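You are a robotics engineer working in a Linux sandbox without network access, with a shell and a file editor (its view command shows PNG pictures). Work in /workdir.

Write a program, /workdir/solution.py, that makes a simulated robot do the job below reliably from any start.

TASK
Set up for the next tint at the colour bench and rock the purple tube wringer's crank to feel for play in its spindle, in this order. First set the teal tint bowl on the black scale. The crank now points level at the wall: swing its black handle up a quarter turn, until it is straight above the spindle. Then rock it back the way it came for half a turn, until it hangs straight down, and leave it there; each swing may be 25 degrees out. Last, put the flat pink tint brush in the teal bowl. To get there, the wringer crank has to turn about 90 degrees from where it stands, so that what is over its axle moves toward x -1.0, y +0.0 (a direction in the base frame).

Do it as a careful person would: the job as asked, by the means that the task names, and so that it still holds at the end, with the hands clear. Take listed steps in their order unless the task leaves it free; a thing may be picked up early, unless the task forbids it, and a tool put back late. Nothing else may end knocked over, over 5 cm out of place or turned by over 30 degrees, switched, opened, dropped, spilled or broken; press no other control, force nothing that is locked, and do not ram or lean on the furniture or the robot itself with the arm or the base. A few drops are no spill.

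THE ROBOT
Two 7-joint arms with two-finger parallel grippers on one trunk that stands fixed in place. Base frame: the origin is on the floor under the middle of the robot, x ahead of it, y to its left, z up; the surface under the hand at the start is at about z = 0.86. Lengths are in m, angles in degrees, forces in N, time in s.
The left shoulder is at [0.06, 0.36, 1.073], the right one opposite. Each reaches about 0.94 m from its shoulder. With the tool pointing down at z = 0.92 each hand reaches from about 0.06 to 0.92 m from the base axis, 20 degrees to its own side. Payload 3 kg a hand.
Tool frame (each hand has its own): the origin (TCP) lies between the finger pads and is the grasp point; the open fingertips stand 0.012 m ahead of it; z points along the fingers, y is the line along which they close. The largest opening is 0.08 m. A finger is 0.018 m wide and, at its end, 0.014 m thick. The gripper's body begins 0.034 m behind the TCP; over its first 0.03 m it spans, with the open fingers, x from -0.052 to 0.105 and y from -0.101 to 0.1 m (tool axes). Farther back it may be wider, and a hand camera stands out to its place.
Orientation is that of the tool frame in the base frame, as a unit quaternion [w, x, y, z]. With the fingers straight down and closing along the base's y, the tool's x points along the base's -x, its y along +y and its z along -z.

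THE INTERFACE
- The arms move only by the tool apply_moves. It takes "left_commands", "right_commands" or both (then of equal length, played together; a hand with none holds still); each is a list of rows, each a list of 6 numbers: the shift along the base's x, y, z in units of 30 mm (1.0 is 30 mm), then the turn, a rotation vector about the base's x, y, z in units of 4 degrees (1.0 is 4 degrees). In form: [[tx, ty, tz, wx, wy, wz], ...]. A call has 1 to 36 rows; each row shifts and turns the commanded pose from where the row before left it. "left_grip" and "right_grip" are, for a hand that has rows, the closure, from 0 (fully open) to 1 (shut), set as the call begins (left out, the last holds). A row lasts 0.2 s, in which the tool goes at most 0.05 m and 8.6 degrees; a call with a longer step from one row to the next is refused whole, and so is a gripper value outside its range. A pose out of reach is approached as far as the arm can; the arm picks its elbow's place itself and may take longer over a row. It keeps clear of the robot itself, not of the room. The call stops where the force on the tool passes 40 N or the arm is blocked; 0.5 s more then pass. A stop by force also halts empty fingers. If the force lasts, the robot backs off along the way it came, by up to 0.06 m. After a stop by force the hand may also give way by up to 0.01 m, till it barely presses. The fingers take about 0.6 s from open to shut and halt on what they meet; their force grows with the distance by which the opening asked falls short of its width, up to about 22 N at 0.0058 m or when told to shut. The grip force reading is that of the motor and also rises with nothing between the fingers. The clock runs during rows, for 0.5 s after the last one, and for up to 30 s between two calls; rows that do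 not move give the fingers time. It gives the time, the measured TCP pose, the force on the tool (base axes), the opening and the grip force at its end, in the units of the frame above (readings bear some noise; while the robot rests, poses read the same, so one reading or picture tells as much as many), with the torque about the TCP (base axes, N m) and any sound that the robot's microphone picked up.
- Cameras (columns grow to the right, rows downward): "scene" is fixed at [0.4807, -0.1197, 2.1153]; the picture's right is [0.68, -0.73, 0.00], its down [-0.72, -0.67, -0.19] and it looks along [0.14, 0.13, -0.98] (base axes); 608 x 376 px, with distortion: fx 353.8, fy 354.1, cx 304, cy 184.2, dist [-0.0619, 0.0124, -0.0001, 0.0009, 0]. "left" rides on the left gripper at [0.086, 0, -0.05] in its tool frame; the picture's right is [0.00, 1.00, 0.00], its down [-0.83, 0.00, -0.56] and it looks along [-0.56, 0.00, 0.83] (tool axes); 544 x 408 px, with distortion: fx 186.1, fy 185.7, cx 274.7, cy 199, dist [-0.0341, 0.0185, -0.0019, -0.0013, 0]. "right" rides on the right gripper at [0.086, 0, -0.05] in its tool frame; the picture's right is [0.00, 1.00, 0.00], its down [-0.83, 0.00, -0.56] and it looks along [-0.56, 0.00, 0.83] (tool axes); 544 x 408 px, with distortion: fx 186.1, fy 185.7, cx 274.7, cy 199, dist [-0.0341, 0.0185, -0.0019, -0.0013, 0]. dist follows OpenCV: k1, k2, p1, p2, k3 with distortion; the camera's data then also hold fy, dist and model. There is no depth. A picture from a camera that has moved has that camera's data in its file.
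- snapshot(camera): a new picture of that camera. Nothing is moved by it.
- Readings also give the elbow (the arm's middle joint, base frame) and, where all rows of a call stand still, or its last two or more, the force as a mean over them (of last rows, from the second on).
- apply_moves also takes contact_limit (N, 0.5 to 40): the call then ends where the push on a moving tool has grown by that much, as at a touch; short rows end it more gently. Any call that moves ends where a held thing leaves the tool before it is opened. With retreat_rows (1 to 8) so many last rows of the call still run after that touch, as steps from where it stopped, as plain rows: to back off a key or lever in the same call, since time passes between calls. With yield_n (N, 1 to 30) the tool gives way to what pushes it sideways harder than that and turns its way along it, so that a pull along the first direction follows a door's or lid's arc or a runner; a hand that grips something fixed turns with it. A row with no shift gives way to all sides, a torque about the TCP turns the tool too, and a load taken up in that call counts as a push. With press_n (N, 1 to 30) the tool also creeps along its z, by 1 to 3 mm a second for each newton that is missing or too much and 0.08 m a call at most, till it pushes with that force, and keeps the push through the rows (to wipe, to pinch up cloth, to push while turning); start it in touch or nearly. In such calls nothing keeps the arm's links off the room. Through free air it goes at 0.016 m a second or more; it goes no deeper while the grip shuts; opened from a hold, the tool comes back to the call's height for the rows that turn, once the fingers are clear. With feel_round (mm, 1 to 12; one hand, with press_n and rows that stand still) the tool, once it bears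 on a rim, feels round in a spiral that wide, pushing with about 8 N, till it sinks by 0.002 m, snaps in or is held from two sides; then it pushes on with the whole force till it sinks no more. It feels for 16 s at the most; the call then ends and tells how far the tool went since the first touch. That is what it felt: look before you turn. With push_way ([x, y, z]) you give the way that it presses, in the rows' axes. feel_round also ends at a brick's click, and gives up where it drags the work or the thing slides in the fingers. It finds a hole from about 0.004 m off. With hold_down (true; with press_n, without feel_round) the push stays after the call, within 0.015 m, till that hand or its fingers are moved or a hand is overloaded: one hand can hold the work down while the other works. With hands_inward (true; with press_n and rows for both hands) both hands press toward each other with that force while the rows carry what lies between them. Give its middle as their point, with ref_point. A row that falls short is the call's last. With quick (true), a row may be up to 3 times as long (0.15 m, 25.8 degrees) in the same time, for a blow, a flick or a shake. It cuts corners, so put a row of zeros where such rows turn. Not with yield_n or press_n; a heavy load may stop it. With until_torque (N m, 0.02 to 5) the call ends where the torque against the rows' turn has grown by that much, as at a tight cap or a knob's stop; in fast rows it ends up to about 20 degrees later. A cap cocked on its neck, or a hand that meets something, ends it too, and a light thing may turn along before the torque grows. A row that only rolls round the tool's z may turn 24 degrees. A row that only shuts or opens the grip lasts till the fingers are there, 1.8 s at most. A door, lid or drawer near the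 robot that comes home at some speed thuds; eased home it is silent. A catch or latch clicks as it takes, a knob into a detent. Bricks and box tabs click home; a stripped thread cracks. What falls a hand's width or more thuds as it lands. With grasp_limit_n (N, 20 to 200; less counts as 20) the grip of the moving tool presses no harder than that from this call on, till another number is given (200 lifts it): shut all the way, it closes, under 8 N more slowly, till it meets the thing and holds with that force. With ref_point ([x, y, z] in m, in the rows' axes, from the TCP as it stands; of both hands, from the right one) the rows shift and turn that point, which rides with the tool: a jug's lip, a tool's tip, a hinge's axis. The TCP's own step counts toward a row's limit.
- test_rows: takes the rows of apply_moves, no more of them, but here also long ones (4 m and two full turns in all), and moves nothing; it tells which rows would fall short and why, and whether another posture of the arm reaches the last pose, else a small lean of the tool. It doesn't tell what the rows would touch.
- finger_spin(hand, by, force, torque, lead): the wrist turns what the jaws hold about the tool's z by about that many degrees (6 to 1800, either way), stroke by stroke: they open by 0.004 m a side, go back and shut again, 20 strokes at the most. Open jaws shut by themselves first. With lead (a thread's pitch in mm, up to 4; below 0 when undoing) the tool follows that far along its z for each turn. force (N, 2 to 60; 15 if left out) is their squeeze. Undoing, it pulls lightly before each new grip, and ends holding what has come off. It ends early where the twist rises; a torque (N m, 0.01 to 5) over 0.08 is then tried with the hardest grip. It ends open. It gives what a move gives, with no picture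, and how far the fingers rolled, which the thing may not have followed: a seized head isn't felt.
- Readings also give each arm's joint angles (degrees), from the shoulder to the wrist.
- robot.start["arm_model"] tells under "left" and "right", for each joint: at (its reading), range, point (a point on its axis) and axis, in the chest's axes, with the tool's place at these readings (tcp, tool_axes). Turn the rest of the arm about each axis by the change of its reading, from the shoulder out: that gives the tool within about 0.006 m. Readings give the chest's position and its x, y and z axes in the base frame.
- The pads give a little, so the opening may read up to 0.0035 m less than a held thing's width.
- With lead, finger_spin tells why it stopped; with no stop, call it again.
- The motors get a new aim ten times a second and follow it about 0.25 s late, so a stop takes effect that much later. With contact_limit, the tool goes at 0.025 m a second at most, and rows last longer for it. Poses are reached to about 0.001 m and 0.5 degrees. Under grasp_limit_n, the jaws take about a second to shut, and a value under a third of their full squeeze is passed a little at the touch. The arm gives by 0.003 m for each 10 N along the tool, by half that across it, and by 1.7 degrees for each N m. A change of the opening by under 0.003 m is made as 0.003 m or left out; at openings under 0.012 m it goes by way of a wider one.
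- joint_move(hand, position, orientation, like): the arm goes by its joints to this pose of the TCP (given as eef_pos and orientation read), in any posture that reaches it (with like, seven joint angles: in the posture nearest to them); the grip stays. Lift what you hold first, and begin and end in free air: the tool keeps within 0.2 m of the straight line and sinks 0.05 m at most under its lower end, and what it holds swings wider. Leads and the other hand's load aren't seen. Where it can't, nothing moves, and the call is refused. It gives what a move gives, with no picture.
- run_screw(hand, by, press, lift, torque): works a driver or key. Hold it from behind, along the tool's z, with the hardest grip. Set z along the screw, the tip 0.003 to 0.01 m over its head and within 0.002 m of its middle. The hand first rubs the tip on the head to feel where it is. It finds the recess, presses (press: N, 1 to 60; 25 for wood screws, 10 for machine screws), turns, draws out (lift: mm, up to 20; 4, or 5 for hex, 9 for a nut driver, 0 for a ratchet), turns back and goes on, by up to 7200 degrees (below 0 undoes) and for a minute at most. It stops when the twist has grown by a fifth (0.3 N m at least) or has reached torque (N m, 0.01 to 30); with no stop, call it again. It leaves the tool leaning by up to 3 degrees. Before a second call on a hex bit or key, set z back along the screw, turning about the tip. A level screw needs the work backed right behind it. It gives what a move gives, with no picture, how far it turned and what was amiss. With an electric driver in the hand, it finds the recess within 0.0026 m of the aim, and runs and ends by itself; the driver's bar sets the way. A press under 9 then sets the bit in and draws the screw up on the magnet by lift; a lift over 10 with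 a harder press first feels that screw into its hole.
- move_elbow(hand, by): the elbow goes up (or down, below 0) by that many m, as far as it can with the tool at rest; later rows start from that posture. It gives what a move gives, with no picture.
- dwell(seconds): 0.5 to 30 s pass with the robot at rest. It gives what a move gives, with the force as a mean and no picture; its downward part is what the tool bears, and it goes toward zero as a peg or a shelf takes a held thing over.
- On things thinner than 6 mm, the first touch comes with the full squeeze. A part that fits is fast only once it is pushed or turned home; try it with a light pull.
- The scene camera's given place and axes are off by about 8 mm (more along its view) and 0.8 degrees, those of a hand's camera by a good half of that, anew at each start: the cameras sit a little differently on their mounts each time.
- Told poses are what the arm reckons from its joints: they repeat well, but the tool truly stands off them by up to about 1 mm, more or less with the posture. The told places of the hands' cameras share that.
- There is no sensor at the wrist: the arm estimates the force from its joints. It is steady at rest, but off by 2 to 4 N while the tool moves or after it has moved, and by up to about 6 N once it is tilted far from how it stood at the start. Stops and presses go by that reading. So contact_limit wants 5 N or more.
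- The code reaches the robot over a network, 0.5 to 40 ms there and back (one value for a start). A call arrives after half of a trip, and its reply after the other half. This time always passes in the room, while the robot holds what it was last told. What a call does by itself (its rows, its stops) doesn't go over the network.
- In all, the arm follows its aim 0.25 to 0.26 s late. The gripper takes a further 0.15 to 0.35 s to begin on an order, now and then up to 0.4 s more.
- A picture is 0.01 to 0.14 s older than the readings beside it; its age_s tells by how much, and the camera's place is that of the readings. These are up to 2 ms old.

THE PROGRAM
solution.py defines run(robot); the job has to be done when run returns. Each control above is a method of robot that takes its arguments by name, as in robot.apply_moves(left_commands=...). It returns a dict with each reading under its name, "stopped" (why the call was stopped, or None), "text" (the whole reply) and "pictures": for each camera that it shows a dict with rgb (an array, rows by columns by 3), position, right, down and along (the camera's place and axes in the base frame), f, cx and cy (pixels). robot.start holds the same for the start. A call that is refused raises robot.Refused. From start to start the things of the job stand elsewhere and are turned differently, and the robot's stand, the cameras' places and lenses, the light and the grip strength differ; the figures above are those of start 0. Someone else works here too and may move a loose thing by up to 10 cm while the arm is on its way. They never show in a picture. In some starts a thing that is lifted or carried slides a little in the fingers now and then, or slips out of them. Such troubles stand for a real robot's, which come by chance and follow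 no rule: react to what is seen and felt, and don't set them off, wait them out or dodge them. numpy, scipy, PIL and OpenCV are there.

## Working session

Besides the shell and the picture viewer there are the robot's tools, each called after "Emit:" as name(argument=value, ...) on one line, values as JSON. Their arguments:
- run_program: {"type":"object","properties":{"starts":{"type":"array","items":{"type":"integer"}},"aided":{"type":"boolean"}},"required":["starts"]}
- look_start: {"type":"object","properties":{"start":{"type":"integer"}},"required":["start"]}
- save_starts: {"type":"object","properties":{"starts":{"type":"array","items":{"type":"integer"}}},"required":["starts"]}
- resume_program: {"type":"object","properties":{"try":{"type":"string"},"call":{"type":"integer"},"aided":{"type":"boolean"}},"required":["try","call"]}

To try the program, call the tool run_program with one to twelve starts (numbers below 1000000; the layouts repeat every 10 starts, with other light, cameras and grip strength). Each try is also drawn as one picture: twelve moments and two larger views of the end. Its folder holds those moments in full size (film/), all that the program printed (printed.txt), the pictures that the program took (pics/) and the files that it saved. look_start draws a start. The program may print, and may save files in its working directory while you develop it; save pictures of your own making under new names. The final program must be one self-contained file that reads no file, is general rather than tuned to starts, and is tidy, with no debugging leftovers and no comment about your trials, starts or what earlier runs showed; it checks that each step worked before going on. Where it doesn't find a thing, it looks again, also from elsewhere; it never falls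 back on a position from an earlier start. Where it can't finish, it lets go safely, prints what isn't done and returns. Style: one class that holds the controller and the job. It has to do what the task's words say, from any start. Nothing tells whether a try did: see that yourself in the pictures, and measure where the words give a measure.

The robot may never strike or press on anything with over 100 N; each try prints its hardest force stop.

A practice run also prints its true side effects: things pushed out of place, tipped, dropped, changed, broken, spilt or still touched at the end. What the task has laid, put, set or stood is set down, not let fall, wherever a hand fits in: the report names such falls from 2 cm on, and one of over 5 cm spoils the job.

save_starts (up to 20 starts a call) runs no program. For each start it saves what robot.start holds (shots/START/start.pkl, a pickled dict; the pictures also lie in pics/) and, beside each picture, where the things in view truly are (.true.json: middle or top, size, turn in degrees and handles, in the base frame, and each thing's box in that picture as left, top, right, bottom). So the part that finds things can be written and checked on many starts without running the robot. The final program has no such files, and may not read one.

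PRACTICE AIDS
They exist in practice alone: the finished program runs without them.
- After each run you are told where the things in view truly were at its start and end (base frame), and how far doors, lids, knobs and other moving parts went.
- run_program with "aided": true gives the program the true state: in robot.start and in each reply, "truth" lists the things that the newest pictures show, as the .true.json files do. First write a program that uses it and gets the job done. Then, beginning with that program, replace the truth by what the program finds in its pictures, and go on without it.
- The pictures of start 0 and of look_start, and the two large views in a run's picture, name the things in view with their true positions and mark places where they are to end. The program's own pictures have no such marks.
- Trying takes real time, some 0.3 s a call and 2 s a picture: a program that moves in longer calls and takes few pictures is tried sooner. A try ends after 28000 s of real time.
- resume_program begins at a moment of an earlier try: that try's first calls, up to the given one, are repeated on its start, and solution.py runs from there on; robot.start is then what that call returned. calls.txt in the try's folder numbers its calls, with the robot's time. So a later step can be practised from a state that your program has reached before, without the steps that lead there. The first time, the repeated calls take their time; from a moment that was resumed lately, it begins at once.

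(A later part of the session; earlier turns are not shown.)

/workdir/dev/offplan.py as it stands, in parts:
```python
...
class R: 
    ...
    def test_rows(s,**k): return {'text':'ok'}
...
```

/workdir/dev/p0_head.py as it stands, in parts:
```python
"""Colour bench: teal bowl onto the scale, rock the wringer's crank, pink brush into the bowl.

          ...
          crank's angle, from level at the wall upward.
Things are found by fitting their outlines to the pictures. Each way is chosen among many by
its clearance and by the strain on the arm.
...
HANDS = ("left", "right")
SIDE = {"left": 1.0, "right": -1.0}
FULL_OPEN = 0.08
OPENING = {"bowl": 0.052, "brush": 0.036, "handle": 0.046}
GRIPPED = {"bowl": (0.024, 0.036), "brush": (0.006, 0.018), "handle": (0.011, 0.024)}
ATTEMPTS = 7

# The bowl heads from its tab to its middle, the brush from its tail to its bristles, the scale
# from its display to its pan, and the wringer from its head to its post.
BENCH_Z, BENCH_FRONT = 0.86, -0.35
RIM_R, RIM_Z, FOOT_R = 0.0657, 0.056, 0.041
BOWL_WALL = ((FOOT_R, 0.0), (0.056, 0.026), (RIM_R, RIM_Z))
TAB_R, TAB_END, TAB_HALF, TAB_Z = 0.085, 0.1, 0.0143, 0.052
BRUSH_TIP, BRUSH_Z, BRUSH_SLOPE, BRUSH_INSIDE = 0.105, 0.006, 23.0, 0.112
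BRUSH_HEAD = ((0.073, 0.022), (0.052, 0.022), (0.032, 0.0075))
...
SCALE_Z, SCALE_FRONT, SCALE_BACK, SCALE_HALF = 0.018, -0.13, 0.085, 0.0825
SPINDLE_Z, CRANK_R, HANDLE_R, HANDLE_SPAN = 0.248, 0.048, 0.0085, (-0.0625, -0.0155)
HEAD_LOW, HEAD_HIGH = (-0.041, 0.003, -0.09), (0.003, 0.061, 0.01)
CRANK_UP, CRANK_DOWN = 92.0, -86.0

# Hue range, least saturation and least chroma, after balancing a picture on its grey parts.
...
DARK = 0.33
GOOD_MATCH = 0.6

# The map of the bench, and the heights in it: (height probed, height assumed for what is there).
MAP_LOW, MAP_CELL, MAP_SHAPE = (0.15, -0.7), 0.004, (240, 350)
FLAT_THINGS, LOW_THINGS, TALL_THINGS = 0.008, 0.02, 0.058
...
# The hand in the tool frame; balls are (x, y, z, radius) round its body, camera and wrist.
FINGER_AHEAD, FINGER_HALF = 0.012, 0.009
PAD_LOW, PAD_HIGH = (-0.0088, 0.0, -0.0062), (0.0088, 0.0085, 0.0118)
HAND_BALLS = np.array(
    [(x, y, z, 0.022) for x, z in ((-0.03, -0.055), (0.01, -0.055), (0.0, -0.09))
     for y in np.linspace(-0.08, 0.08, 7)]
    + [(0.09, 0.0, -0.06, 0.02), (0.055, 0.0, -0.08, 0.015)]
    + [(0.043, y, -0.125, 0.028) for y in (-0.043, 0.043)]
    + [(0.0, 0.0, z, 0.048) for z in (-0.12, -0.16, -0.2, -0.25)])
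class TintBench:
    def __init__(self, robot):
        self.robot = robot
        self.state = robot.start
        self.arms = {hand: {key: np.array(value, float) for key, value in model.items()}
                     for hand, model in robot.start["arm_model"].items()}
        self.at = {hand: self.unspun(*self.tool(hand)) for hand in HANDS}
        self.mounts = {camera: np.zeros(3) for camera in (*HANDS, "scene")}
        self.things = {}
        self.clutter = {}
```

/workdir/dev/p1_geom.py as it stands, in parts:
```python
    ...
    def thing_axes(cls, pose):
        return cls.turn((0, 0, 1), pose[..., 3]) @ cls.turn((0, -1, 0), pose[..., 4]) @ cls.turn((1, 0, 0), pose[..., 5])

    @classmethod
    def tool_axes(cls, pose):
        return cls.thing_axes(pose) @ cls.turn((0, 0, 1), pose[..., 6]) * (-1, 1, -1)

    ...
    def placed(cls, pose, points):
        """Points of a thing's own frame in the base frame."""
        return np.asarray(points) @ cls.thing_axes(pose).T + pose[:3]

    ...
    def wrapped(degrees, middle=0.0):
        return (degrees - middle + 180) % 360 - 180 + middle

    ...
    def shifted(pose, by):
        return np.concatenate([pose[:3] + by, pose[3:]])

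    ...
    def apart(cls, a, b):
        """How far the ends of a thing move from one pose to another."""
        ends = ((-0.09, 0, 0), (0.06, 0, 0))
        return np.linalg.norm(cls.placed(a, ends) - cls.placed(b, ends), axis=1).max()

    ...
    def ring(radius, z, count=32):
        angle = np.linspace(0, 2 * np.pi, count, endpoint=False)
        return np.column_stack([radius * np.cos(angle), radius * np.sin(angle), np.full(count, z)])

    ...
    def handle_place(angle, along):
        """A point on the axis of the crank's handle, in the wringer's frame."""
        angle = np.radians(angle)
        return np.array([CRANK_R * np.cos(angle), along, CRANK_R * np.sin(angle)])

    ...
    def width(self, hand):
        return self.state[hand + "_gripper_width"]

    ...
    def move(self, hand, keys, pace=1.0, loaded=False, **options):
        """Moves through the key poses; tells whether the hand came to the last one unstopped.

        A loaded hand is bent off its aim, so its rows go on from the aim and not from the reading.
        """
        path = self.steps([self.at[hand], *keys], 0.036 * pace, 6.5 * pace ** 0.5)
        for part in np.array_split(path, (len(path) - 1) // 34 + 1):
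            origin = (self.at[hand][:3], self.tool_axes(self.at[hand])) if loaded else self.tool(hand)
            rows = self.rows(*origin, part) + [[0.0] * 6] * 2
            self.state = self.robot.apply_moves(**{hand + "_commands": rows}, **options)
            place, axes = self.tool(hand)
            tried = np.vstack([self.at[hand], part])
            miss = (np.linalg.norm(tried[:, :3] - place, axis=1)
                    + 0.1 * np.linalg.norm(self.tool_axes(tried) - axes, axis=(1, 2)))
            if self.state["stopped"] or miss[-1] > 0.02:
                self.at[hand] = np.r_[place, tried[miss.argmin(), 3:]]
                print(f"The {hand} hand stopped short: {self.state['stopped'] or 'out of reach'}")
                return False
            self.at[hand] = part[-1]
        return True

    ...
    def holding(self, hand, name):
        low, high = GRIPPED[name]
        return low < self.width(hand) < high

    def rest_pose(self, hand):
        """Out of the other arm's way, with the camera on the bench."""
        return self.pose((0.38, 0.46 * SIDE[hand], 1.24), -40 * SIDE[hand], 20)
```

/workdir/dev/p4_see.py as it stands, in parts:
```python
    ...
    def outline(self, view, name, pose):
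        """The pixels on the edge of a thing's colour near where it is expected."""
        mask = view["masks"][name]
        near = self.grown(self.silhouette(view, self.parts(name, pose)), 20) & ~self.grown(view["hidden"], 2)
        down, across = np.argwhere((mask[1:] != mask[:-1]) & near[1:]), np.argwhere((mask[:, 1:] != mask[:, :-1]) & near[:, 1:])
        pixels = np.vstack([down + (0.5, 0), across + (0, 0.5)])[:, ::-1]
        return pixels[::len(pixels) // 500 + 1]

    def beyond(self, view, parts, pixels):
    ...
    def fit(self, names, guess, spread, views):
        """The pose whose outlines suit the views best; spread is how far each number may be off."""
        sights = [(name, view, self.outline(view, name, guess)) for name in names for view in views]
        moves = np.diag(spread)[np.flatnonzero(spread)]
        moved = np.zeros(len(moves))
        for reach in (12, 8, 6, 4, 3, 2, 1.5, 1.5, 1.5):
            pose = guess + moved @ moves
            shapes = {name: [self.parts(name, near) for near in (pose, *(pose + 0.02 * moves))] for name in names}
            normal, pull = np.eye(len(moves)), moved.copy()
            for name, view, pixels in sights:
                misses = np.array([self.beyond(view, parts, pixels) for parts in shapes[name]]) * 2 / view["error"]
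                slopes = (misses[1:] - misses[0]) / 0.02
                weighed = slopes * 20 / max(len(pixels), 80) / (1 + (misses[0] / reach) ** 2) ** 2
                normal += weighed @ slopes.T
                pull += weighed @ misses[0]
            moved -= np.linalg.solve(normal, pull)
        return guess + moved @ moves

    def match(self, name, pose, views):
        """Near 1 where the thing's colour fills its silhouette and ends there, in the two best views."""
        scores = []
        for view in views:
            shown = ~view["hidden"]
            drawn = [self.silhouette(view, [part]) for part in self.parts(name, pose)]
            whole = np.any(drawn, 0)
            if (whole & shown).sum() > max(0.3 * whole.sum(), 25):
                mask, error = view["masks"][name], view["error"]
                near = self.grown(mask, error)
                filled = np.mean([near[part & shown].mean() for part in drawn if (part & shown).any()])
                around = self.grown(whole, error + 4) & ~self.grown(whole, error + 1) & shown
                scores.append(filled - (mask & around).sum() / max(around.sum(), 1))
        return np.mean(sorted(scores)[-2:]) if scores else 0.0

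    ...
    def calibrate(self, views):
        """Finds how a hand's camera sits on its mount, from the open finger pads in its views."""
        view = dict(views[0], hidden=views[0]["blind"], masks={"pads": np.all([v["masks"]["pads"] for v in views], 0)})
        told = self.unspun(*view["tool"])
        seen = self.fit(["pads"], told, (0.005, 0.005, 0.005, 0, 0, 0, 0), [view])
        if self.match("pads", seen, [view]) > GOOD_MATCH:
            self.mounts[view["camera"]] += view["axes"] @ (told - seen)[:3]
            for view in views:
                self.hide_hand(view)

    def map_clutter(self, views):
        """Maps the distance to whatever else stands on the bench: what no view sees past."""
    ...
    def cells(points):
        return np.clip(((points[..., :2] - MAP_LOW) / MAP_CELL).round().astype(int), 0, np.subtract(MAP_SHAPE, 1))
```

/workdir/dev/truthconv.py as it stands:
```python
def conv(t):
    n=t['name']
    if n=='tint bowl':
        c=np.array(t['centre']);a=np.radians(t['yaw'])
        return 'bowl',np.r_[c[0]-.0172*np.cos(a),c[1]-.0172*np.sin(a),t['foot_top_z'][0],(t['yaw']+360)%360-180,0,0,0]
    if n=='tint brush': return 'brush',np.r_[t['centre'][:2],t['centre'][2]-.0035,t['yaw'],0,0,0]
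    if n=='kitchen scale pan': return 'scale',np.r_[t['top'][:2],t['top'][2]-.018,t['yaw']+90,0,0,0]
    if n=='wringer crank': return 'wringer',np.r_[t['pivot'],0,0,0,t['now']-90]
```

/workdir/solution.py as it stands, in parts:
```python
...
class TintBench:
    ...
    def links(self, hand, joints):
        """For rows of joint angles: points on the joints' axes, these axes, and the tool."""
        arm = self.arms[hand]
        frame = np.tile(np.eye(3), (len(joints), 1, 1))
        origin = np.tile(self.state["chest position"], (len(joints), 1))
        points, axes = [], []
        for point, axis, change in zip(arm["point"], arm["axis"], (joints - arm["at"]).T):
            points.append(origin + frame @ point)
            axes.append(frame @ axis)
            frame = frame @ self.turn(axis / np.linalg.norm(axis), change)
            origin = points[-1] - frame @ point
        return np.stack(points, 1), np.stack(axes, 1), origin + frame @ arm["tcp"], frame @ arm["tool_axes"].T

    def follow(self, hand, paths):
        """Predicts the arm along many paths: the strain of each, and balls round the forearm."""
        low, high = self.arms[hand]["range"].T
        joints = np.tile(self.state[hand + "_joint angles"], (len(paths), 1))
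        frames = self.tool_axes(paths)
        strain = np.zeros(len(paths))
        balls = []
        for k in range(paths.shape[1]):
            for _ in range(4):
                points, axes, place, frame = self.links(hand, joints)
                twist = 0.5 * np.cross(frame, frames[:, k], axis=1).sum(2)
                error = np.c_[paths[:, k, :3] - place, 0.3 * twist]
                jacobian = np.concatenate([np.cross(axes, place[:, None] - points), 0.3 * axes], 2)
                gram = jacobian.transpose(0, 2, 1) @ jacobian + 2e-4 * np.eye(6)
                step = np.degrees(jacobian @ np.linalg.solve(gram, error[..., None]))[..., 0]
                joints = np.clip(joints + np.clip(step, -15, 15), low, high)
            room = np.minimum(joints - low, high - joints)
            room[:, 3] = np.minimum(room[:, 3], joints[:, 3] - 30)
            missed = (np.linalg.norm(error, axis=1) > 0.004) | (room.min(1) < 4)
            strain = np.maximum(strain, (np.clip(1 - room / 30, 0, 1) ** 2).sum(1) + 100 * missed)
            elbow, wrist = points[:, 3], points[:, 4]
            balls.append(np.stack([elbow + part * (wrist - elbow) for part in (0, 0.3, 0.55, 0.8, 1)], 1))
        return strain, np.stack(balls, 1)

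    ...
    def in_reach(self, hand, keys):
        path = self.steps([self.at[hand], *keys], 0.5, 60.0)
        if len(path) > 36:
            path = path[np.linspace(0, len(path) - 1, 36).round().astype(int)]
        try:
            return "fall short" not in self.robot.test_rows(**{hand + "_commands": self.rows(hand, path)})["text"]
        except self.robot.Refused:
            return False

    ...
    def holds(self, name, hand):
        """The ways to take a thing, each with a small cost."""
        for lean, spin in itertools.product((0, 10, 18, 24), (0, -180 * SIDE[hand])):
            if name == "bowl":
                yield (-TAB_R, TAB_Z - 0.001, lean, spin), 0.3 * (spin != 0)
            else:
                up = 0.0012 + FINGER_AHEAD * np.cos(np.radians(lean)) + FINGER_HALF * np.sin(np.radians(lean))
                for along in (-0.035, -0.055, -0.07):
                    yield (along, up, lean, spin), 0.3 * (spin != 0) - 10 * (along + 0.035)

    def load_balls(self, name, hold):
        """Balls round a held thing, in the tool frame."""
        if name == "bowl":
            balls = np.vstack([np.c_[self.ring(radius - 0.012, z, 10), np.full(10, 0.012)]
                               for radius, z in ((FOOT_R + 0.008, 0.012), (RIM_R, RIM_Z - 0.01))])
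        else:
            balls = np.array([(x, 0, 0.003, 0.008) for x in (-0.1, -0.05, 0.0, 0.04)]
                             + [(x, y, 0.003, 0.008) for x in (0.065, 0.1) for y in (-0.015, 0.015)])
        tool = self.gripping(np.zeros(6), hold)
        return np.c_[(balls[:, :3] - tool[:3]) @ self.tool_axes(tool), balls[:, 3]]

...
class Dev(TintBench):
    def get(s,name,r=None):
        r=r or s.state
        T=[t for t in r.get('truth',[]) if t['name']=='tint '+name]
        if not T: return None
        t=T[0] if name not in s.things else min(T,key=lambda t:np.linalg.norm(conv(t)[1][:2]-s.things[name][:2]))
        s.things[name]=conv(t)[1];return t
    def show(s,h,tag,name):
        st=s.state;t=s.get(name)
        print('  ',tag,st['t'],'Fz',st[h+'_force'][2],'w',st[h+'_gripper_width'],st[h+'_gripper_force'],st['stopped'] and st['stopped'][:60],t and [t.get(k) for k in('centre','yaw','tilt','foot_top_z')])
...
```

```bash
cd /workdir; cat > dev/p2_plan.py <<'E'
    # ------------------------------------------------------------------ rating ways

    def links(self, hand, joints):
        """For rows of joint angles: points on the joints' axes, these axes, and the tool."""
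        arm = self.arms[hand]
        frame = np.tile(np.eye(3), (len(joints), 1, 1))
        origin = np.tile(self.state["chest position"], (len(joints), 1))
        points, axes = [], []
        for point, axis, change in zip(arm["point"], arm["axis"], (joints - arm["at"]).T):
            points.append(origin + frame @ point)
            axes.append(frame @ axis)
            frame = frame @ self.turn(axis / np.linalg.norm(axis), change)
            origin = points[-1] - frame @ point
        return np.stack(points, 1), np.stack(axes, 1), origin + frame @ arm["tcp"], frame @ arm["tool_axes"].T

    def follow(self, hand, paths):
        """Predicts the arm along many paths: the strain of each, and points along the forearm."""
        low, high = self.arms[hand]["range"].T
        joints = np.tile(self.state[hand + "_joint angles"], (len(paths), 1))
        frames = self.tool_axes(paths)
        strain = np.zeros(len(paths))
        forearm = []
        for k in range(paths.shape[1]):
            for _ in range(4):
                points, axes, place, frame = self.links(hand, joints)
                twist = 0.5 * np.cross(frame, frames[:, k], axis=1).sum(2)
                error = np.c_[paths[:, k, :3] - place, 0.3 * twist]
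                jacobian = np.concatenate([np.cross(axes, place[:, None] - points), 0.3 * axes], 2)
                gram = jacobian.transpose(0, 2, 1) @ jacobian + 2e-4 * np.eye(6)
                step = np.degrees(jacobian @ np.linalg.solve(gram, error[..., None]))[..., 0]
                joints = np.clip(joints + np.clip(step, -15, 15), low, high)
            room = np.minimum(joints - low, high - joints)
            room[:, 3] = np.minimum(room[:, 3], joints[:, 3] - STRAIGHT_ELBOW)
            missed = (np.linalg.norm(error, axis=1) > 0.004) | (room.min(1) < 4)
            strain = np.maximum(strain, (np.clip(1 - room / 30, 0, 1) ** 2).sum(1) + BLOCKED * missed)
            forearm.append(np.linspace(points[:, 3], points[:, 4], 5, axis=1))
        return strain, np.stack(forearm, 1)

    def solids(self):
        """What to keep clear of, as upright prisms: name, pose, lower and upper corner, edge radius."""
        wringer, scale, bowl = (self.things[name] for name in ("wringer", "scale", "bowl"))
        x, _, z = self.handle_place(wringer[6], 0)
        return [(name, wringer, low, high, 0) for name, (low, high) in FITTINGS.items()] + [
            ("handle", wringer, (x - HANDLE_R, HANDLE_SPAN[0], z - HANDLE_R), (x + HANDLE_R, 0, z + HANDLE_R), 0),
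            ("scale", scale, (SCALE_FRONT, -SCALE_HALF, 0), (SCALE_BACK, SCALE_HALF, SCALE_Z), 0),
            ("bowl", bowl, (0, 0, 0), (0, 0, RIM_Z), RIM_R),
            ("bowl", bowl, (-TAB_END, -TAB_HALF, 0), (0, TAB_HALF, RIM_Z), 0)]

    def gaps(self, centres, radii, skip=(), heights=(LOW_THINGS, TALL_THINGS), solids=True):
        """For each path, the least gap between its balls and each solid or height of clutter."""
        def gap(across, upward):
            inside = np.minimum(np.maximum(across, upward), 0)
            outside = np.hypot(np.maximum(across, 0), np.maximum(upward, 0))
            return (inside + outside - radii).reshape(len(centres), -1).min(1)

        centres = centres.astype(np.float32)
        rows, columns = np.moveaxis(self.cells(centres), -1, 0)
        gaps = [gap(self.clutter[height][rows, columns], centres[..., 2] - BENCH_Z - height) for height in heights]
        for name, pose, low, high, radius in self.solids() * solids:
            if name not in skip:
                local = (centres - np.float32(pose[:3])) @ np.float32(self.turn((0, 0, 1), pose[3]))
                beyond = np.maximum(np.float32(low) - local, local - np.float32(high))
                across = np.hypot(np.maximum(beyond[..., 0], 0), np.maximum(beyond[..., 1], 0))
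                gaps.append(gap(across - radius, beyond[..., 2]))
        return np.array(gaps)

    @staticmethod
    def tightness(gaps, wanted, blocked=BLOCKED):
        return (np.clip(1 - gaps / wanted, 0, 3) ** 2).sum(0) + blocked * (gaps.min(0) < 0)

    def crowding(self, paths, target, load=None):
        """The cost of how near the hand and its load come to the things around, along each path.

        The fingers may touch the target. load is (index at which it has been lifted, index from
        which it may come near the bowl, its balls in the tool frame).
        """
        def spread(balls, part=slice(None)):
            return balls[..., None, :, :3] @ frames[:, part].swapaxes(-1, -2) + paths[:, part, None, :3]

        frames = self.tool_axes(paths)
        body = spread(HAND_BALLS)
        fingers = spread(np.array([(0, sign * (OPENING[target] / 2 + out), z) for sign in (-1, 1)
                                   for out, z in ((0.007, 0.003), (0.008, -0.01), (0.016, -0.025))]))
        over_bench = (body[..., 2] - HAND_BALLS[:, 3]).min((1, 2)) - BENCH_Z - FLAT_THINGS
        cost = self.tightness(over_bench[None], 0.01)
        cost += self.tightness(self.gaps(body, HAND_BALLS[:, 3], [target] * (target == "bowl")), 0.035)
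        cost += self.tightness(self.gaps(fingers, FINGER_HALF, [target], [TALL_THINGS]), 0.02)
        cost += self.tightness(self.gaps(fingers, FINGER_HALF, (), [FLAT_THINGS], solids=False), 0.01, blocked=1)
        if load:
            lifted, entry, balls = load
            for part, skip in ((slice(lifted, entry + 1), target), (slice(entry, None), "bowl")):
                gaps = self.gaps(spread(balls, part), balls[:, None, :, 3], [skip, "scale"], [TALL_THINGS])
                cost += self.tightness(gaps + 0.006, 0.02)
        return cost

    def rate(self, hand, keys, costs, target, load=None):
        """Adds to the costs of ways through key poses: BLOCKED and more where the arm would not pass."""
        tried = np.argsort(costs + self.crowding(keys, target, load))[:600]
        keys = np.concatenate([np.tile(self.at[hand], (len(tried), 1, 1)), keys[tried]], 1)
        change = np.abs(np.diff(keys, axis=1))
        length = np.linalg.norm(change[..., :3], axis=2) + 0.002 * change[..., 3:].max(2)
        counts = (length.max(0) / 0.05).astype(int) + 1
        paths = np.concatenate([np.linspace(keys[:, k], keys[:, k + 1], count + 1, axis=1)[:, 1:]
                                for k, count in enumerate(counts)], 1)
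        ends = np.cumsum(counts) - 1
        load = load and (ends[load[0]], ends[load[1]], load[2][tried])
        strain, forearm = self.follow(hand, paths)
        total = np.full(len(costs), np.inf)
        total[tried] = (costs[tried] + 0.2 * length.sum(1) + strain + self.crowding(paths, target, load)
                        + self.tightness(self.gaps(forearm, FOREARM_R), 0.03))
        return total

    def in_reach(self, hand, keys):
        path = self.steps([self.at[hand], *keys], 0.5, 60.0)
        if len(path) > 36:
            path = path[np.linspace(0, len(path) - 1, 36).round().astype(int)]
        try:
            return "fall short" not in self.robot.test_rows(**{hand + "_commands": self.rows(*self.tool(hand), path)})["text"]
        except self.robot.Refused:
            return False

    def best(self, options):
        """Of (cost, hand, keys, hold), the cheapest that the arm itself reckons to be in reach."""
        for cost, hand, keys, hold in sorted(options, key=lambda option: option[0])[:10]:
            if cost < BLOCKED and self.in_reach(hand, keys):
                return hand, keys, hold
        return None

E
cat > dev/p3_ways.py <<'E'
    # ------------------------------------------------------------------ planning ways

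    def wrist_heading(self, hand, pose, spin):
        """The heading equal to a pose's that lies within the travel of the wrist's last joint."""
        shoulder = self.arms[hand]["point"][0]
        bearing = np.degrees(np.arctan2(pose[1] - shoulder[1], pose[0] - shoulder[0]))
        return self.wrapped(pose[3], bearing - 45 * SIDE[hand] - spin)

    def gripping(self, poses, hold):
        """The tool poses for poses of a thing; a hold is (along, up, lean, spin) in the thing's frame."""
        along, up, lean, spin = hold
        return np.concatenate([poses[..., :3] + self.thing_axes(poses) @ (along, 0, up),
                               poses[..., 3:] + (0, lean, 0, spin)], -1)

    def gripped(self, hand, hold):
        """The pose of the thing that a hand has in this hold."""
        along, up, lean, spin = hold
        pose = self.at[hand] - self.pose((0, 0, 0), 0, lean, 0, spin)
        return self.shifted(pose, -self.thing_axes(pose) @ (along, 0, up))

    def graspable(self, name, hand, hold):
        """A thing's pose, with the heading by which this hand can take it."""
        pose = self.things[name].copy()
        pose[3] = self.wrist_heading(hand, pose, hold[3])
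        return pose

    def holds(self, name, hand):
        """The ways to take a thing, each with a small cost."""
        for lean, spin in itertools.product((0, 10, 18, 24), (0, -180 * SIDE[hand])):
            if name == "bowl":
                yield (-TAB_R, TAB_Z, lean, spin), 0.3 * (spin != 0)
            else:
                up = 0.0012 + FINGER_AHEAD * np.cos(np.radians(lean)) + FINGER_HALF * np.sin(np.radians(lean))
                for along in (-0.035, -0.055, -0.07):
                    yield (along, up, lean, spin), 0.3 * (spin != 0) - 10 * (along + 0.035)

    def load_balls(self, name, hold):
        """Balls round a held thing, in the tool frame."""
        if name == "bowl":
            balls = np.vstack([np.c_[self.ring(radius - 0.012, z, 10), np.full(10, 0.012)]
                               for radius, z in ((FOOT_R + 0.008, 0.012), (RIM_R, RIM_Z - 0.01))])
        else:
            balls = np.array([(x, 0, 0.003, 0.008) for x in (-0.1, -0.05, 0.0, 0.04)]
                             + [(x, y, 0.003, 0.008) for x in (0.065, 0.1) for y in (-0.015, 0.015)])
        tool = self.gripping(np.zeros(7), hold)
        return np.c_[(balls[:, :3] - tool[:3]) @ self.tool_axes(tool), balls[:, 3]]

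    def over_rim(self, heading, inside, slope, gap):
        """The brush's pose with that length of it past the bowl's rim, sloping down, that gap above it."""
        rim = self.placed(self.pose(self.things["bowl"][:3], heading), (-RIM_R, 0, RIM_Z + gap))
        return self.pose(self.placed(self.pose(rim, heading, -slope), (inside - BRUSH_TIP, 0, 0)), heading, -slope)

    def endings(self, name):
        """The last poses of a thing on its way to its place, each series with a small cost."""
        scale = self.things["scale"]
        if name == "bowl":
            nozzle = self.local(scale, self.placed(self.things["wringer"], NOZZLE))[1]
            spot = self.placed(scale, (0, np.clip(nozzle / 4, -0.015, 0.015), SCALE_Z))
            for turn in range(-60, 61, 15):
                end = self.pose(spot, scale[3] + turn)
                offsets = np.array([(-0.185, 0, 0.014), (0, 0, 0.014), (0, 0, -0.001)]) @ self.thing_axes(scale).T
                yield np.array([self.shifted(end, offset) for offset in offsets]), (turn / 100) ** 2
        else:
            stages = ((-0.025, 0, 0.016), (0.075, 5, 0.012), (BRUSH_INSIDE - 0.006, BRUSH_SLOPE, 0.008),
                      (BRUSH_INSIDE, BRUSH_SLOPE, 0.001))
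            for turn in range(-80, 81, 20):
                yield np.array([self.over_rim(scale[3] + turn, *stage) for stage in stages]), (turn / 100) ** 2

    def carries(self, name, hand, start, spin):
        """Ways of a lifted thing to its place, with costs. They stay low, in case it should slip."""
        ways, costs = [], []
        for ending, cost in self.endings(name):
            ending[:, 3] = self.wrist_heading(hand, ending[0], spin)
            for detour, rise, extra in CARRIES:
                vias = start + np.outer((0, 0.3, 0.8), ending[0] - start)
                vias[1:, 0] -= detour
                vias[:, 2] = np.maximum(start[2], BENCH_Z + np.array(rise))
                ways.append(np.vstack([vias, ending]))
                costs.append(cost + extra)
        return np.array(ways), np.array(costs)

    def plan_pick(self, name, hands):
        """Plans the whole way from above a thing to its place: (hand, keys, hold) or None."""
        options = []
        for hand in hands:
            keys, costs, balls, holds, carries = [], [], [], [], {}
            for hold, hold_cost in self.holds(name, hand):
                pose = self.graspable(name, hand, hold)
                if hold[3] not in carries:
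                    carries[hold[3]] = self.carries(name, hand, self.shifted(pose, (0, 0, LIFT)), hold[3])
                approach = [self.shifted(pose, (0, 0, up)) for up in (ABOVE, HOVER, 0)]
                ways, way_costs = carries[hold[3]]
                keys.extend(self.gripping(np.concatenate([np.tile(approach, (len(ways), 1, 1)), ways], 1), hold))
                costs.extend(hold_cost + way_costs)
                balls += [self.load_balls(name, hold)] * len(ways)
                holds += [hold] * len(ways)
            costs = self.rate(hand, np.array(keys), np.array(costs), name, (3, 6, np.array(balls)))
            options += zip(costs, itertools.repeat(hand), keys, holds)
        return self.best(options)

    def plan_carry(self, name, hand, hold):
        """Plans the way of a held thing: three keys on the way, then those of the ending; or None."""
        ways, costs = self.carries(name, hand, self.gripped(hand, hold), hold[3])
        keys, balls = self.gripping(ways, hold), np.tile(self.load_balls(name, hold), (len(ways), 1, 1))
        costs = self.rate(hand, keys, costs, name, (0, 3, balls))
        plan = self.best([(cost, hand, way, hold) for cost, way in zip(costs, keys)])
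        return plan and plan[1]

    def crank_pose(self, angle, hold, back=0.0):
        """The tool pose on the crank's handle, or back from it; it follows a share of the crank's turn."""
        pitch, share, side, spin = hold
        wringer = self.things["wringer"]
        pose = self.pose(self.placed(wringer, self.handle_place(angle, -0.04)), wringer[3], pitch + share * angle, side, spin)
        return self.shifted(pose, -back * self.tool_axes(pose)[:, 2])

    def plan_crank(self, goals):
        """Plans how to hold the crank through its swings: (hand, keys, hold) or None."""
        angles = [self.things["wringer"][6], *goals]
        arc = np.concatenate([np.linspace(a, b, 5) for a, b in zip(angles[:-1], angles[1:])])
        stages = [(arc[0], FAR), (arc[0], NEAR), *((angle, 0) for angle in arc), (arc[-1], NEAR), (arc[-1], FAR)]
        holds = list(itertools.product(range(15, 106, 15), (0, 0.15, 0.3, 0.45), (15, 25, 35, 45), (90, -90)))
        keys = np.array([[self.crank_pose(angle, hold, back) for angle, back in stages] for hold in holds])
        options = []
        for hand in HANDS:
            costs = self.rate(hand, keys, 2 * (0.45 - np.array(holds)[:, 1]), "handle")
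            options += zip(costs, itertools.repeat(hand), keys, holds)
        return self.best(options)

    def withdraw(self, hand, target):
        """Takes the open hand off its target and back to rest, by the freest way."""
        at = self.at[hand]
        along, behind = -self.tool_axes(at)[:, 2], -self.turn((0, 0, 1), at[3])[:, 0]
        keys = np.array([[self.shifted(at, first), self.shifted(at, first + second), self.rest_pose(hand)]
                         for first in (0.04 * along, 0.025 * behind + (0, 0, 0.03))
                         for second in ((0, 0, 0.08), (-0.11, 0, 0.06), 0.07 * behind + (-0.05, 0, 0.06))])
        way = keys[self.rate(hand, keys, np.zeros(len(keys)), target).argmin()]
        self.move(hand, way[:1], 0.4)
        if not self.move(hand, way[1:]) and not self.move(hand, way[2:], 0.5):
            raise RuntimeError(f"the {hand} hand cannot get back to its rest")
        self.set_width(hand, FULL_OPEN)

E
python3 - <<'E'
s=open('dev/p0_head.py').read()
s=s.replace('''ATTEMPTS = 7
''','''ATTEMPTS = 7
BLOCKED = 100.0

# Stand-offs over a thing and back from the crank's handle, and the lift off the bench.
ABOVE, HOVER, FAR, NEAR, LIFT = 0.12, 0.04, 0.15, 0.06, 0.032
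# Ways to carry: (detour toward the robot, least heights at the three keys on the way, cost).
CARRIES = ((0, (LIFT, LIFT, LIFT), 0), (0.07, (LIFT, LIFT, LIFT), 0), (0.14, (LIFT, LIFT, LIFT), 0),
           (0, (LIFT, LIFT, 0.09), 0.5), (0, (0.09, 0.09, 0.09), 1.2))
''')
s=s.replace('''CRANK_UP, CRANK_DOWN = 92.0, -86.0
''','''NOZZLE = (-0.019, 0.032, -0.095)
CRANK_UP, CRANK_DOWN = 92.0, -86.0

# Boxes round the wringer and the fittings of its bench, in the wringer's frame.
FITTINGS = {
    "head": ((-0.043, 0.0, -0.096), (0.008, 0.063, 0.04)),
    "post": ((0.1, 0.0, -0.25), (0.16, 0.06, 0.055)),
    "bracket": ((0.0, 0.015, -0.06), (0.11, 0.045, -0.02)),
    "spouts": ((0.0, -1.5, -0.022), (0.4, -0.18, 0.012)),
    "bottles": ((0.08, -1.5, -0.25), (0.4, -0.14, 0.012)),
    "mixer": ((-0.09, 0.24, -0.25), (0.4, 1.0, 0.07)),
    "shelf": ((0.2, -1.5, 0.22), (0.6, 1.5, 1.0)),
    "wall": ((0.3, -1.5, -0.25), (0.6, 1.5, 1.0))}
''')
s=s.replace('''FINGER_AHEAD, FINGER_HALF = 0.012, 0.009
PAD_LOW, PAD_HIGH = (-0.0088, 0.0, -0.0062), (0.0088, 0.0085, 0.0118)
''','''FINGER_AHEAD, FINGER_HALF, FOREARM_R, STRAIGHT_ELBOW = 0.012, 0.009, 0.085, 30.0
PAD_LOW, PAD_HIGH = (-0.0082, -0.0004, -0.0042), (0.0092, 0.0083, 0.0113)
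''')
s=s.replace('''        self.clutter = {}
''','''        self.clutter = {}
        self.way_back = None
''')
open('dev/p0_head.py','w').write(s)
s=open('dev/p4_see.py').read()
s=s.replace('''        """The pose whose outlines suit the views best; spread is how far each number may be off."""''','''        """The pose whose outlines suit the views best, and how much of the outlines it explains.

        spread tells how far each number of the guess may be off; where it is 0, the number stays.
        """''')
s=s.replace('''normal, pull = np.eye(len(moves)), moved.copy()''','''normal, pull, explained = np.eye(len(moves)), moved.copy(), 0''')
s=s.replace('''                weighed = slopes * 20 / max(len(pixels), 80) / (1 + (misses[0] / reach) ** 2) ** 2
                normal += weighed @ slopes.T
                pull += weighed @ misses[0]
''','''                weights = 1 / (1 + (misses[0] / reach) ** 2) ** 2
                weighed = slopes * weights * 20 / max(len(pixels), 80)
                normal += weighed @ slopes.T
                pull += weighed @ misses[0]
                explained += weights.sum()
''')
s=s.replace('return guess + moved @ moves\n','return guess + moved @ moves, explained\n')
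s=s.replace('''        pixels = np.vstack([down + (0.5, 0), across + (0, 0.5)])[:, ::-1]
        return pixels[::len(pixels) // 500 + 1]
''','''        return np.vstack([down + (0.5, 0), across + (0, 0.5)])[:, ::-1]
''')
s=s.replace('filled - (mask & around).sum()','filled - spill * (mask & around).sum()').replace('''        scores = []
        for view in views:
            shown''','''        scores, spill = [], 2 if name == "brush" else 1
        for view in views:
            shown''')
s=s.replace('''        seen = self.fit(["pads"], told, (0.005, 0.005, 0.005, 0, 0, 0, 0), [view])
''','''        guesses = [self.shifted(told, np.array(by)) for by in itertools.product((-0.007, 0, 0.007), repeat=3)]
        guesses.sort(key=lambda guess: -self.match("pads", guess, [view]))
        seen, _ = max((self.fit(["pads"], guess, (0.005, 0.005, 0.005, 0, 0, 0, 0), [view]) for guess in guesses[:3]),
                      key=lambda fit: fit[1])
''')
s+='''    def fit_resting(self, name, guess, views):
        """Fits a thing as standing level, unless it is plain that it rests otherwise."""
        if name in ("wringer", "scale"):
            return self.fit([name], guess, (0.02, 0.02, 0, 3 if name == "wringer" else 15, 0, 0, 0), views)[0]
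        x, y, _ = self.local(self.things["scale"], guess[:3])
        on_scale = SCALE_FRONT < x < SCALE_BACK and abs(y) < SCALE_HALF
        level = self.pose((*guess[:2], BENCH_Z + SCALE_Z * on_scale), guess[3])
        level, explained = self.fit([name], level, (0.02, 0.02, 0, 15, 0, 0, 0), views)
        spread = (0.012, 0.012, 0.012, 10, 10, 10 * (name == "bowl"), 0)
        leaning, more = self.fit([name], guess if guess[4] else level, spread, views)
        return leaning if more > 1.25 * explained and self.apart(leaning, level) > 0.006 else level

    def locate(self, name, views):
        """Finds a thing in the views, first where it was last; tells whether it did."""
        def good(guesses):
            poses = [self.fit_resting(name, guess, views) for guess in guesses]
            scores = [self.match(name, pose, views) for pose in poses]
            return poses[np.argmax(scores)] if poses and max(scores) > GOOD_MATCH else None

        known = self.things.get(name)
        pose = None if known is None else good([known])
        if pose is None or self.apart(pose, known) > 0.02:
            guesses = self.guesses(name, views)
            if name == "brush":
                in_bowl = [self.over_rim(heading, BRUSH_INSIDE, BRUSH_SLOPE, 0) for heading in range(-180, 180, 10)]
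                guesses.append(max(in_bowl, key=lambda guess: self.match(name, guess, views)))
            pose = good(guesses if pose is None else guesses + [pose])
        if pose is None:
            return False
        doubt = 0.012 * min(np.linalg.norm(view["place"] - pose[:3]) for view in views)
        if known is None or self.apart(pose, known) > doubt:
            self.things[name] = pose
        return True

    def locate_crank(self, views):
        """Measures the spindle's place and the crank's angle from close views; tells whether it did."""
        wringer, _ = self.fit(["wringer"], self.things["wringer"], (0.01, 0.01, 0.003, 2, 0, 0, 0), views)
        turned = [np.r_[wringer[:6], angle] for angle in range(-100, 125, 5)]
        guess = max(turned, key=lambda pose: self.match("handle", pose, views) - abs(pose[6] - wringer[6]) / 300)
        pose, _ = self.fit(["wringer", "handle"], guess, (0.005, 0.005, 0.003, 2, 0, 0, 10), views)
        if self.match("handle", pose, views) < 0.4 or self.match("wringer", pose, views) < 0.4:
            return False
        self.things["wringer"] = pose
        return True

'''
open('dev/p4_see.py','w').write(s)
E
cat > dev/p5_job.py <<'E'
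    # ------------------------------------------------------------------ the job

    def overview(self):
        return [self.look(camera) for camera in (*HANDS, "scene")]

    def find(self, name, views):
        """Locates a thing from the resting hands; looks from elsewhere where it does not show."""
        if self.locate(name, views):
            return
        for (y, heading, pitch), hand in itertools.product(LOOKOUTS, HANDS):
            self.move(hand, [self.pose((0.42, y * SIDE[hand], 1.26), heading * SIDE[hand], pitch)])
            found = self.locate(name, [self.look(hand)])
            self.move(hand, [self.rest_pose(hand)])
            if found:
                return
        raise RuntimeError(f"the {name} is not to be seen")

    def survey(self):
        views = [self.view(camera, picture) for camera, picture in self.robot.start["pictures"].items()]
        for hand in HANDS:
            self.move(hand, [self.rest_pose(hand)])
        views += self.overview()
        for hand in HANDS:
            self.calibrate([view for view in views if view["camera"] == hand])
        for name in ("wringer", "scale", "bowl", "brush"):
            self.find(name, views)
        self.map_clutter([view for view in views if view["camera"] in HANDS])

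    def in_place(self, name):
        pose = self.things[name]
        if name == "bowl":
            return np.abs(self.local(self.things["scale"], pose[:3])[:2]).max() < 0.03 and np.abs(pose[4:6]).max() < 10
        x, y, z = self.local(self.things["bowl"], self.placed(pose, (0.08, 0, 0)))
        return np.hypot(x, y) < 0.045 and 0 < z < RIM_Z - 0.01

    def approach(self, name, hand, hold):
        """Comes down over a thing, following it until it lies still: the hold to use, or None."""
        height, planned = ABOVE, self.things[name]
        for _ in range(10):
            before = self.things[name]
            grasp = self.gripping(self.graspable(name, hand, hold), hold)
            if not self.move(hand, [self.shifted(grasp, (0, 0, height))], 1.0 if height == ABOVE else 0.5):
                return None
            if not self.locate(name, [self.look(hand)]):
                return None
            if self.apart(planned, self.things[name]) > 0.025:
                print(f"The {name} lies elsewhere now")
                self.move(hand, [self.shifted(self.at[hand], (0, 0, ABOVE - height))])
                height, planned, plan = ABOVE, self.things[name], self.plan_pick(name, [hand])
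                if not plan:
                    return None
                hold = plan[2]
            elif height == HOVER and self.apart(before, self.things[name]) < 0.004:
                return hold
            else:
                height = HOVER
        return None

    def take(self, name, hand, hold):
        """Grips a thing and lifts it: the hold, or None where it is not in the hand."""
        self.set_width(hand, OPENING[name])
        hold = self.approach(name, hand, hold)
        if not hold:
            return None
        grasp = self.gripping(self.graspable(name, hand, hold), hold)
        self.move(hand, [grasp], 0.2, contact_limit=8)
        if np.linalg.norm(self.at[hand][:3] - grasp[:3]) > 0.004:
            return None
        self.set_width(hand, 0)
        if self.holding(hand, name):
            self.way_back = (hand, name, [self.at[hand]])
            self.move(hand, [self.shifted(self.at[hand], (0, 0, LIFT))], 0.25)
        return hold if self.holding(hand, name) else None

    def measured_hold(self, name, hand, hold, view):
        """The hold as the hand's camera sees it, where the thing has slid in the fingers."""
        expected = self.gripped(hand, hold)
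        pose, _ = self.fit([name], expected, (0.005, 0.005, 0.004, 2, 8, 0, 0), [view])
        if self.apart(pose, expected) < 0.005 or self.match(name, pose, [view]) < GOOD_MATCH:
            return hold
        print(f"The {name} has slid in the fingers")
        along, _, up = self.local(pose, self.at[hand][:3])
        return along, up, self.at[hand][4] - pose[4], hold[3]

    def bring(self, name, hand, hold):
        """Carries a held thing to its place and sets it down; stops where that goes wrong."""
        target = "scale" if name == "bowl" else "bowl"
        other = HANDS[1 - HANDS.index(hand)]
        trail = self.way_back[2]
        for _ in range(4):
            keys = self.plan_carry(name, hand, hold)
            if keys is None:
                return
            trail += [self.at[hand], *keys[:4]]
            if not self.move(hand, keys[:4], 0.6):
                return
            planned, view = self.things[target], self.look(hand)
            hold = self.measured_hold(name, hand, hold, view)
            self.locate(target, [self.look(other), self.look("scene")] + [view] * (name == "brush"))
            if self.apart(planned, self.things[target]) < 0.02:
                break
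            print(f"The {target} stands elsewhere now")
        if name == "brush" and not self.in_place("bowl"):
            return
        heading = self.at[hand][3]
        ending, _ = min(self.endings(name), key=lambda option: abs(self.wrapped(option[0][0, 3] - heading)))
        ending[:, 3] = self.wrapped(ending[:, 3], heading)
        if not self.move(hand, self.gripping(ending[:-1], hold), 0.35):
            return
        hold = self.measured_hold(name, hand, hold, self.look(hand))
        self.move(hand, self.gripping(ending[-2:], hold), 0.12, contact_limit=6)
        self.things[name], self.way_back = self.pose(ending[-1, :3], *ending[-1, 3:]), None

    def let_go(self, hand, name):
        """Opens the hand and withdraws it; what it still carries goes back to where it was taken."""
        if self.way_back and self.holding(hand, name):
            first, *rest = self.way_back[2]
            if rest:
                self.move(hand, rest[::-1], 0.5)
            self.move(hand, [first], 0.15, contact_limit=6)
        self.way_back = None
        self.set_width(hand, OPENING[name])
        self.withdraw(hand, name)

    def put(self, name):
        """Puts the bowl on the scale or the brush in the bowl, until the pictures show it there."""
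        for attempt in range(ATTEMPTS + 1):
            views = self.overview()
            for thing in ("scale", "bowl", "brush")[:2 + (name == "brush")]:
                self.find(thing, views)
            if self.in_place(name):
                return
            if name == "brush" and not self.in_place("bowl"):
                self.put("bowl")
            plan = attempt < ATTEMPTS and self.plan_pick(name, HANDS)
            if not plan:
                break
            hand, _, hold = plan
            hold = self.take(name, hand, hold)
            if hold:
                self.bring(name, hand, hold)
            self.let_go(hand, name)
        raise RuntimeError(f"the {name} could not be brought to its place")

    def watch_crank(self, hand, hold, backs):
        """Looks at the crank from these distances back from its handle; tells whether it was seen."""
        views = []
        for back in backs:
            if not self.move(hand, [self.crank_pose(self.things["wringer"][6], hold, back)], 0.6):
                return False
            views.append(self.look(hand))
            seen = self.locate_crank(views)
        return seen

    def take_handle(self, hand, hold):
        self.set_width(hand, OPENING["handle"])
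        if not self.watch_crank(hand, hold, (FAR, NEAR)):
            return False
        angle = self.things["wringer"][6]
        self.move(hand, [self.crank_pose(angle, hold, back) for back in (0.04, 0)], 0.2, contact_limit=8)
        if np.linalg.norm(self.at[hand][:3] - self.crank_pose(angle, hold)[:3]) > 0.004:
            return False
        self.set_width(hand, 0)
        return self.holding(hand, "handle")

    def swing(self, hand, hold, goal):
        """Leads the held handle round to an angle; tells whether it came there."""
        wringer = self.things["wringer"]
        arc = np.linspace(wringer[6], goal, int(abs(goal - wringer[6]) / 4) + 2)
        self.move(hand, [self.crank_pose(angle, hold) for angle in arc[1:]], 0.3, loaded=True)
        x, _, z = self.local(wringer, self.tool(hand)[0])
        wringer[6] = np.degrees(np.arctan2(z, x))
        return self.holding(hand, "handle") and abs(wringer[6] - goal) < 12

    def rock_crank(self):
        """Swings the handle up, then back until it hangs down, and checks that in the pictures."""
        goals = [CRANK_UP, CRANK_DOWN]
        for _ in range(ATTEMPTS):
            plan = self.plan_crank(goals)
            if not plan:
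                break
            hand, _, hold = plan
            seen = False
            if self.take_handle(hand, hold):
                while goals and self.swing(hand, hold, goals[0]):
                    goals.pop(0)
                self.set_width(hand, OPENING["handle"])
                seen = self.watch_crank(hand, hold, (NEAR, FAR))
            else:
                self.set_width(hand, OPENING["handle"])
                self.move(hand, [self.crank_pose(self.things["wringer"][6], hold, FAR)], 0.5)
            self.withdraw(hand, "handle")
            if seen and not goals and abs(self.things["wringer"][6] + 90) < 15:
                return
            goals = goals or [CRANK_DOWN]
        raise RuntimeError("the crank could not be swung")

    def do_job(self):
        steps = [("set the teal bowl on the scale", lambda: self.put("bowl")),
                 ("rock the wringer's crank", self.rock_crank),
                 ("put the pink brush in the bowl", lambda: self.put("brush"))]
        try:
            self.survey()
            while steps:
                steps[0][1]()
                print("Done:", steps.pop(0)[0])
        except (RuntimeError, self.robot.Refused) as trouble:
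            print(f"Stopped, as {trouble}. Not done: " + "; ".join(words for words, _ in steps))
            if self.way_back:
                self.let_go(*self.way_back[:2])


def run(robot):
    TintBench(robot).do_job()
E
python3 - <<'E'
s=open('dev/p0_head.py').read()
s=s.replace('''GOOD_MATCH = 0.6
''','''GOOD_MATCH = 0.6
# Further places to look from, for the left hand: (y, heading, pitch).
LOOKOUTS = ((0.12, 0, 10), (0.3, -20, 35), (0.0, -35, 10))
''');open('dev/p0_head.py','w').write(s)
E
cat > dev/build.sh <<'E'
cd /workdir; cat dev/p0_head.py dev/p1_geom.py dev/p2_plan.py dev/p3_ways.py dev/p4_see.py dev/p5_job.py > dev/final.py
if [ -n "$1" ]; then cat dev/final.py dev/truthconv.py "$@" > solution.py; else cp dev/final.py solution.py; fi
E
cat > dev/log.py <<'E'

import pickle,copy,time
np.set_printoptions(precision=1,suppress=True,linewidth=200)
class Dev(TintBench):
    def __init__(s,robot):
        super().__init__(robot);s.log=[];s.pics=[];s.f=open('log.txt','w')
    def P(s,*a): print(f"{s.state['t']:6.1f}",*a,file=s.f,flush=True)
    def view(s,camera,picture):
        v=super().view(camera,picture);v['id']=len(s.pics);v['truth']=getattr(s,'tr',None) or s.robot.start.get('truth') or []
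        s.pics.append(dict(camera=camera,picture=picture,truth=v['truth'],state={k:x for k,x in s.state.items() if k not in('pictures','truth','arm_model')}));return v
    def look(s,camera):
        r=s.robot.snapshot(camera=camera);s.tr=r.get('truth');return s.view(camera,r['pictures'][camera])
    def err(s,name,pose,views):
        C=[(conv(t)[1],t) for v in views for t in v['truth'] if conv(t) and conv(t)[0]==name]
        if not C or pose is None:return str(pose is not None and np.r_[pose[:3]*1e3,pose[3:]])
        T,t=min(C[::-1],key=lambda c:round(np.linalg.norm(c[0][:2]-pose[:2]),1));e=pose-T;e[:3]*=1e3;e[3]=s.wrapped(e[3])
        return f"err {e} tilt {t.get('tilt')} now {t.get('now')}"
    def rec(s,kind,name,views,**k):
        s.log.append(dict(kind=kind,name=name,views=[v['id'] for v in views],things=copy.deepcopy(s.things),mounts=copy.deepcopy(s.mounts),at=copy.deepcopy(s.at),**k))
    def calibrate(s,views):
        s.rec('calibrate',None,views);super().calibrate(views);s.P('mount',s.mounts[views[0]['camera']]*1e3)
    def locate(s,name,views):
        s.rec('locate',name,views);ok=super().locate(name,views);p=s.things.get(name)
        s.P('locate',name,[v['camera'][0]+str(v['id']) for v in views],ok,p is not None and round(s.match(name,p,views),2),s.err(name,p,views));return ok
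    def locate_crank(s,views):
        s.rec('crank','wringer',views);ok=super().locate_crank(views);p=s.things['wringer']
        s.P('crank',[v['id'] for v in views],ok,[round(s.match(n,p,views),2) for n in('wringer','handle')],round(p[6]),s.err('wringer',p,views));return ok
    def measured_hold(s,name,hand,hold,view):
        s.rec('hold',name,[view],hand=hand,hold=hold);h=super().measured_hold(name,hand,hold,view)
        s.P('hold',name,view['id'],np.array(h)*(1e3,1e3,1,1),'SLID' if h!=hold else '',s.err(name,s.gripped(hand,h),[view]));return h
    def best(s,options):
        p=super().best(options)
        c=p and [round(o[0],2) for o in options if o[2] is p[1] or o[1]==p[0] and np.array_equal(o[2],p[1])][0]
        s.P('plan',c,'min',round(min(o[0] for o in options),2),p and (p[0],np.array(p[2],float).round(3).tolist(),'hd',p[1][0][3].round(),p[1][-1][3].round()));return p
    def move(s,hand,keys,pace=1.0,loaded=False,**o):
        ok=super().move(hand,keys,pace,loaded,**o);st=s.state
        s.P('   move',hand[0],np.r_[s.at[hand][:3]*1e3,s.at[hand][3:]].round().astype(int).tolist(),'e',(np.array(st[hand+'_eef_pos'])-np.array(keys[-1][:3]))*1e3,'F',st[hand+'_force'],'w',st[hand+'_gripper_width'],'q',np.round(st[hand+'_joint angles']).astype(int).tolist(),'' if ok else f"STOP {st['stopped']}");return ok
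    def set_width(s,hand,w):
        super().set_width(hand,w);s.P('   width',w,s.width(hand),s.state[hand+'_gripper_force'],s.state[hand+'_force'])
def run(robot):
    b=Dev(robot)
    try:b.do_job()
    finally:pickle.dump(dict(log=b.log,pics=b.pics,start={k:v for k,v in robot.start.items() if k!='pictures'},clutter=b.clutter),open('log.pkl','wb'))
E
sh dev/build.sh dev/log.py; python3 -c "import solution"; wc dev/final.py
```

```text
  933  5798 50445 dev/final.py
```

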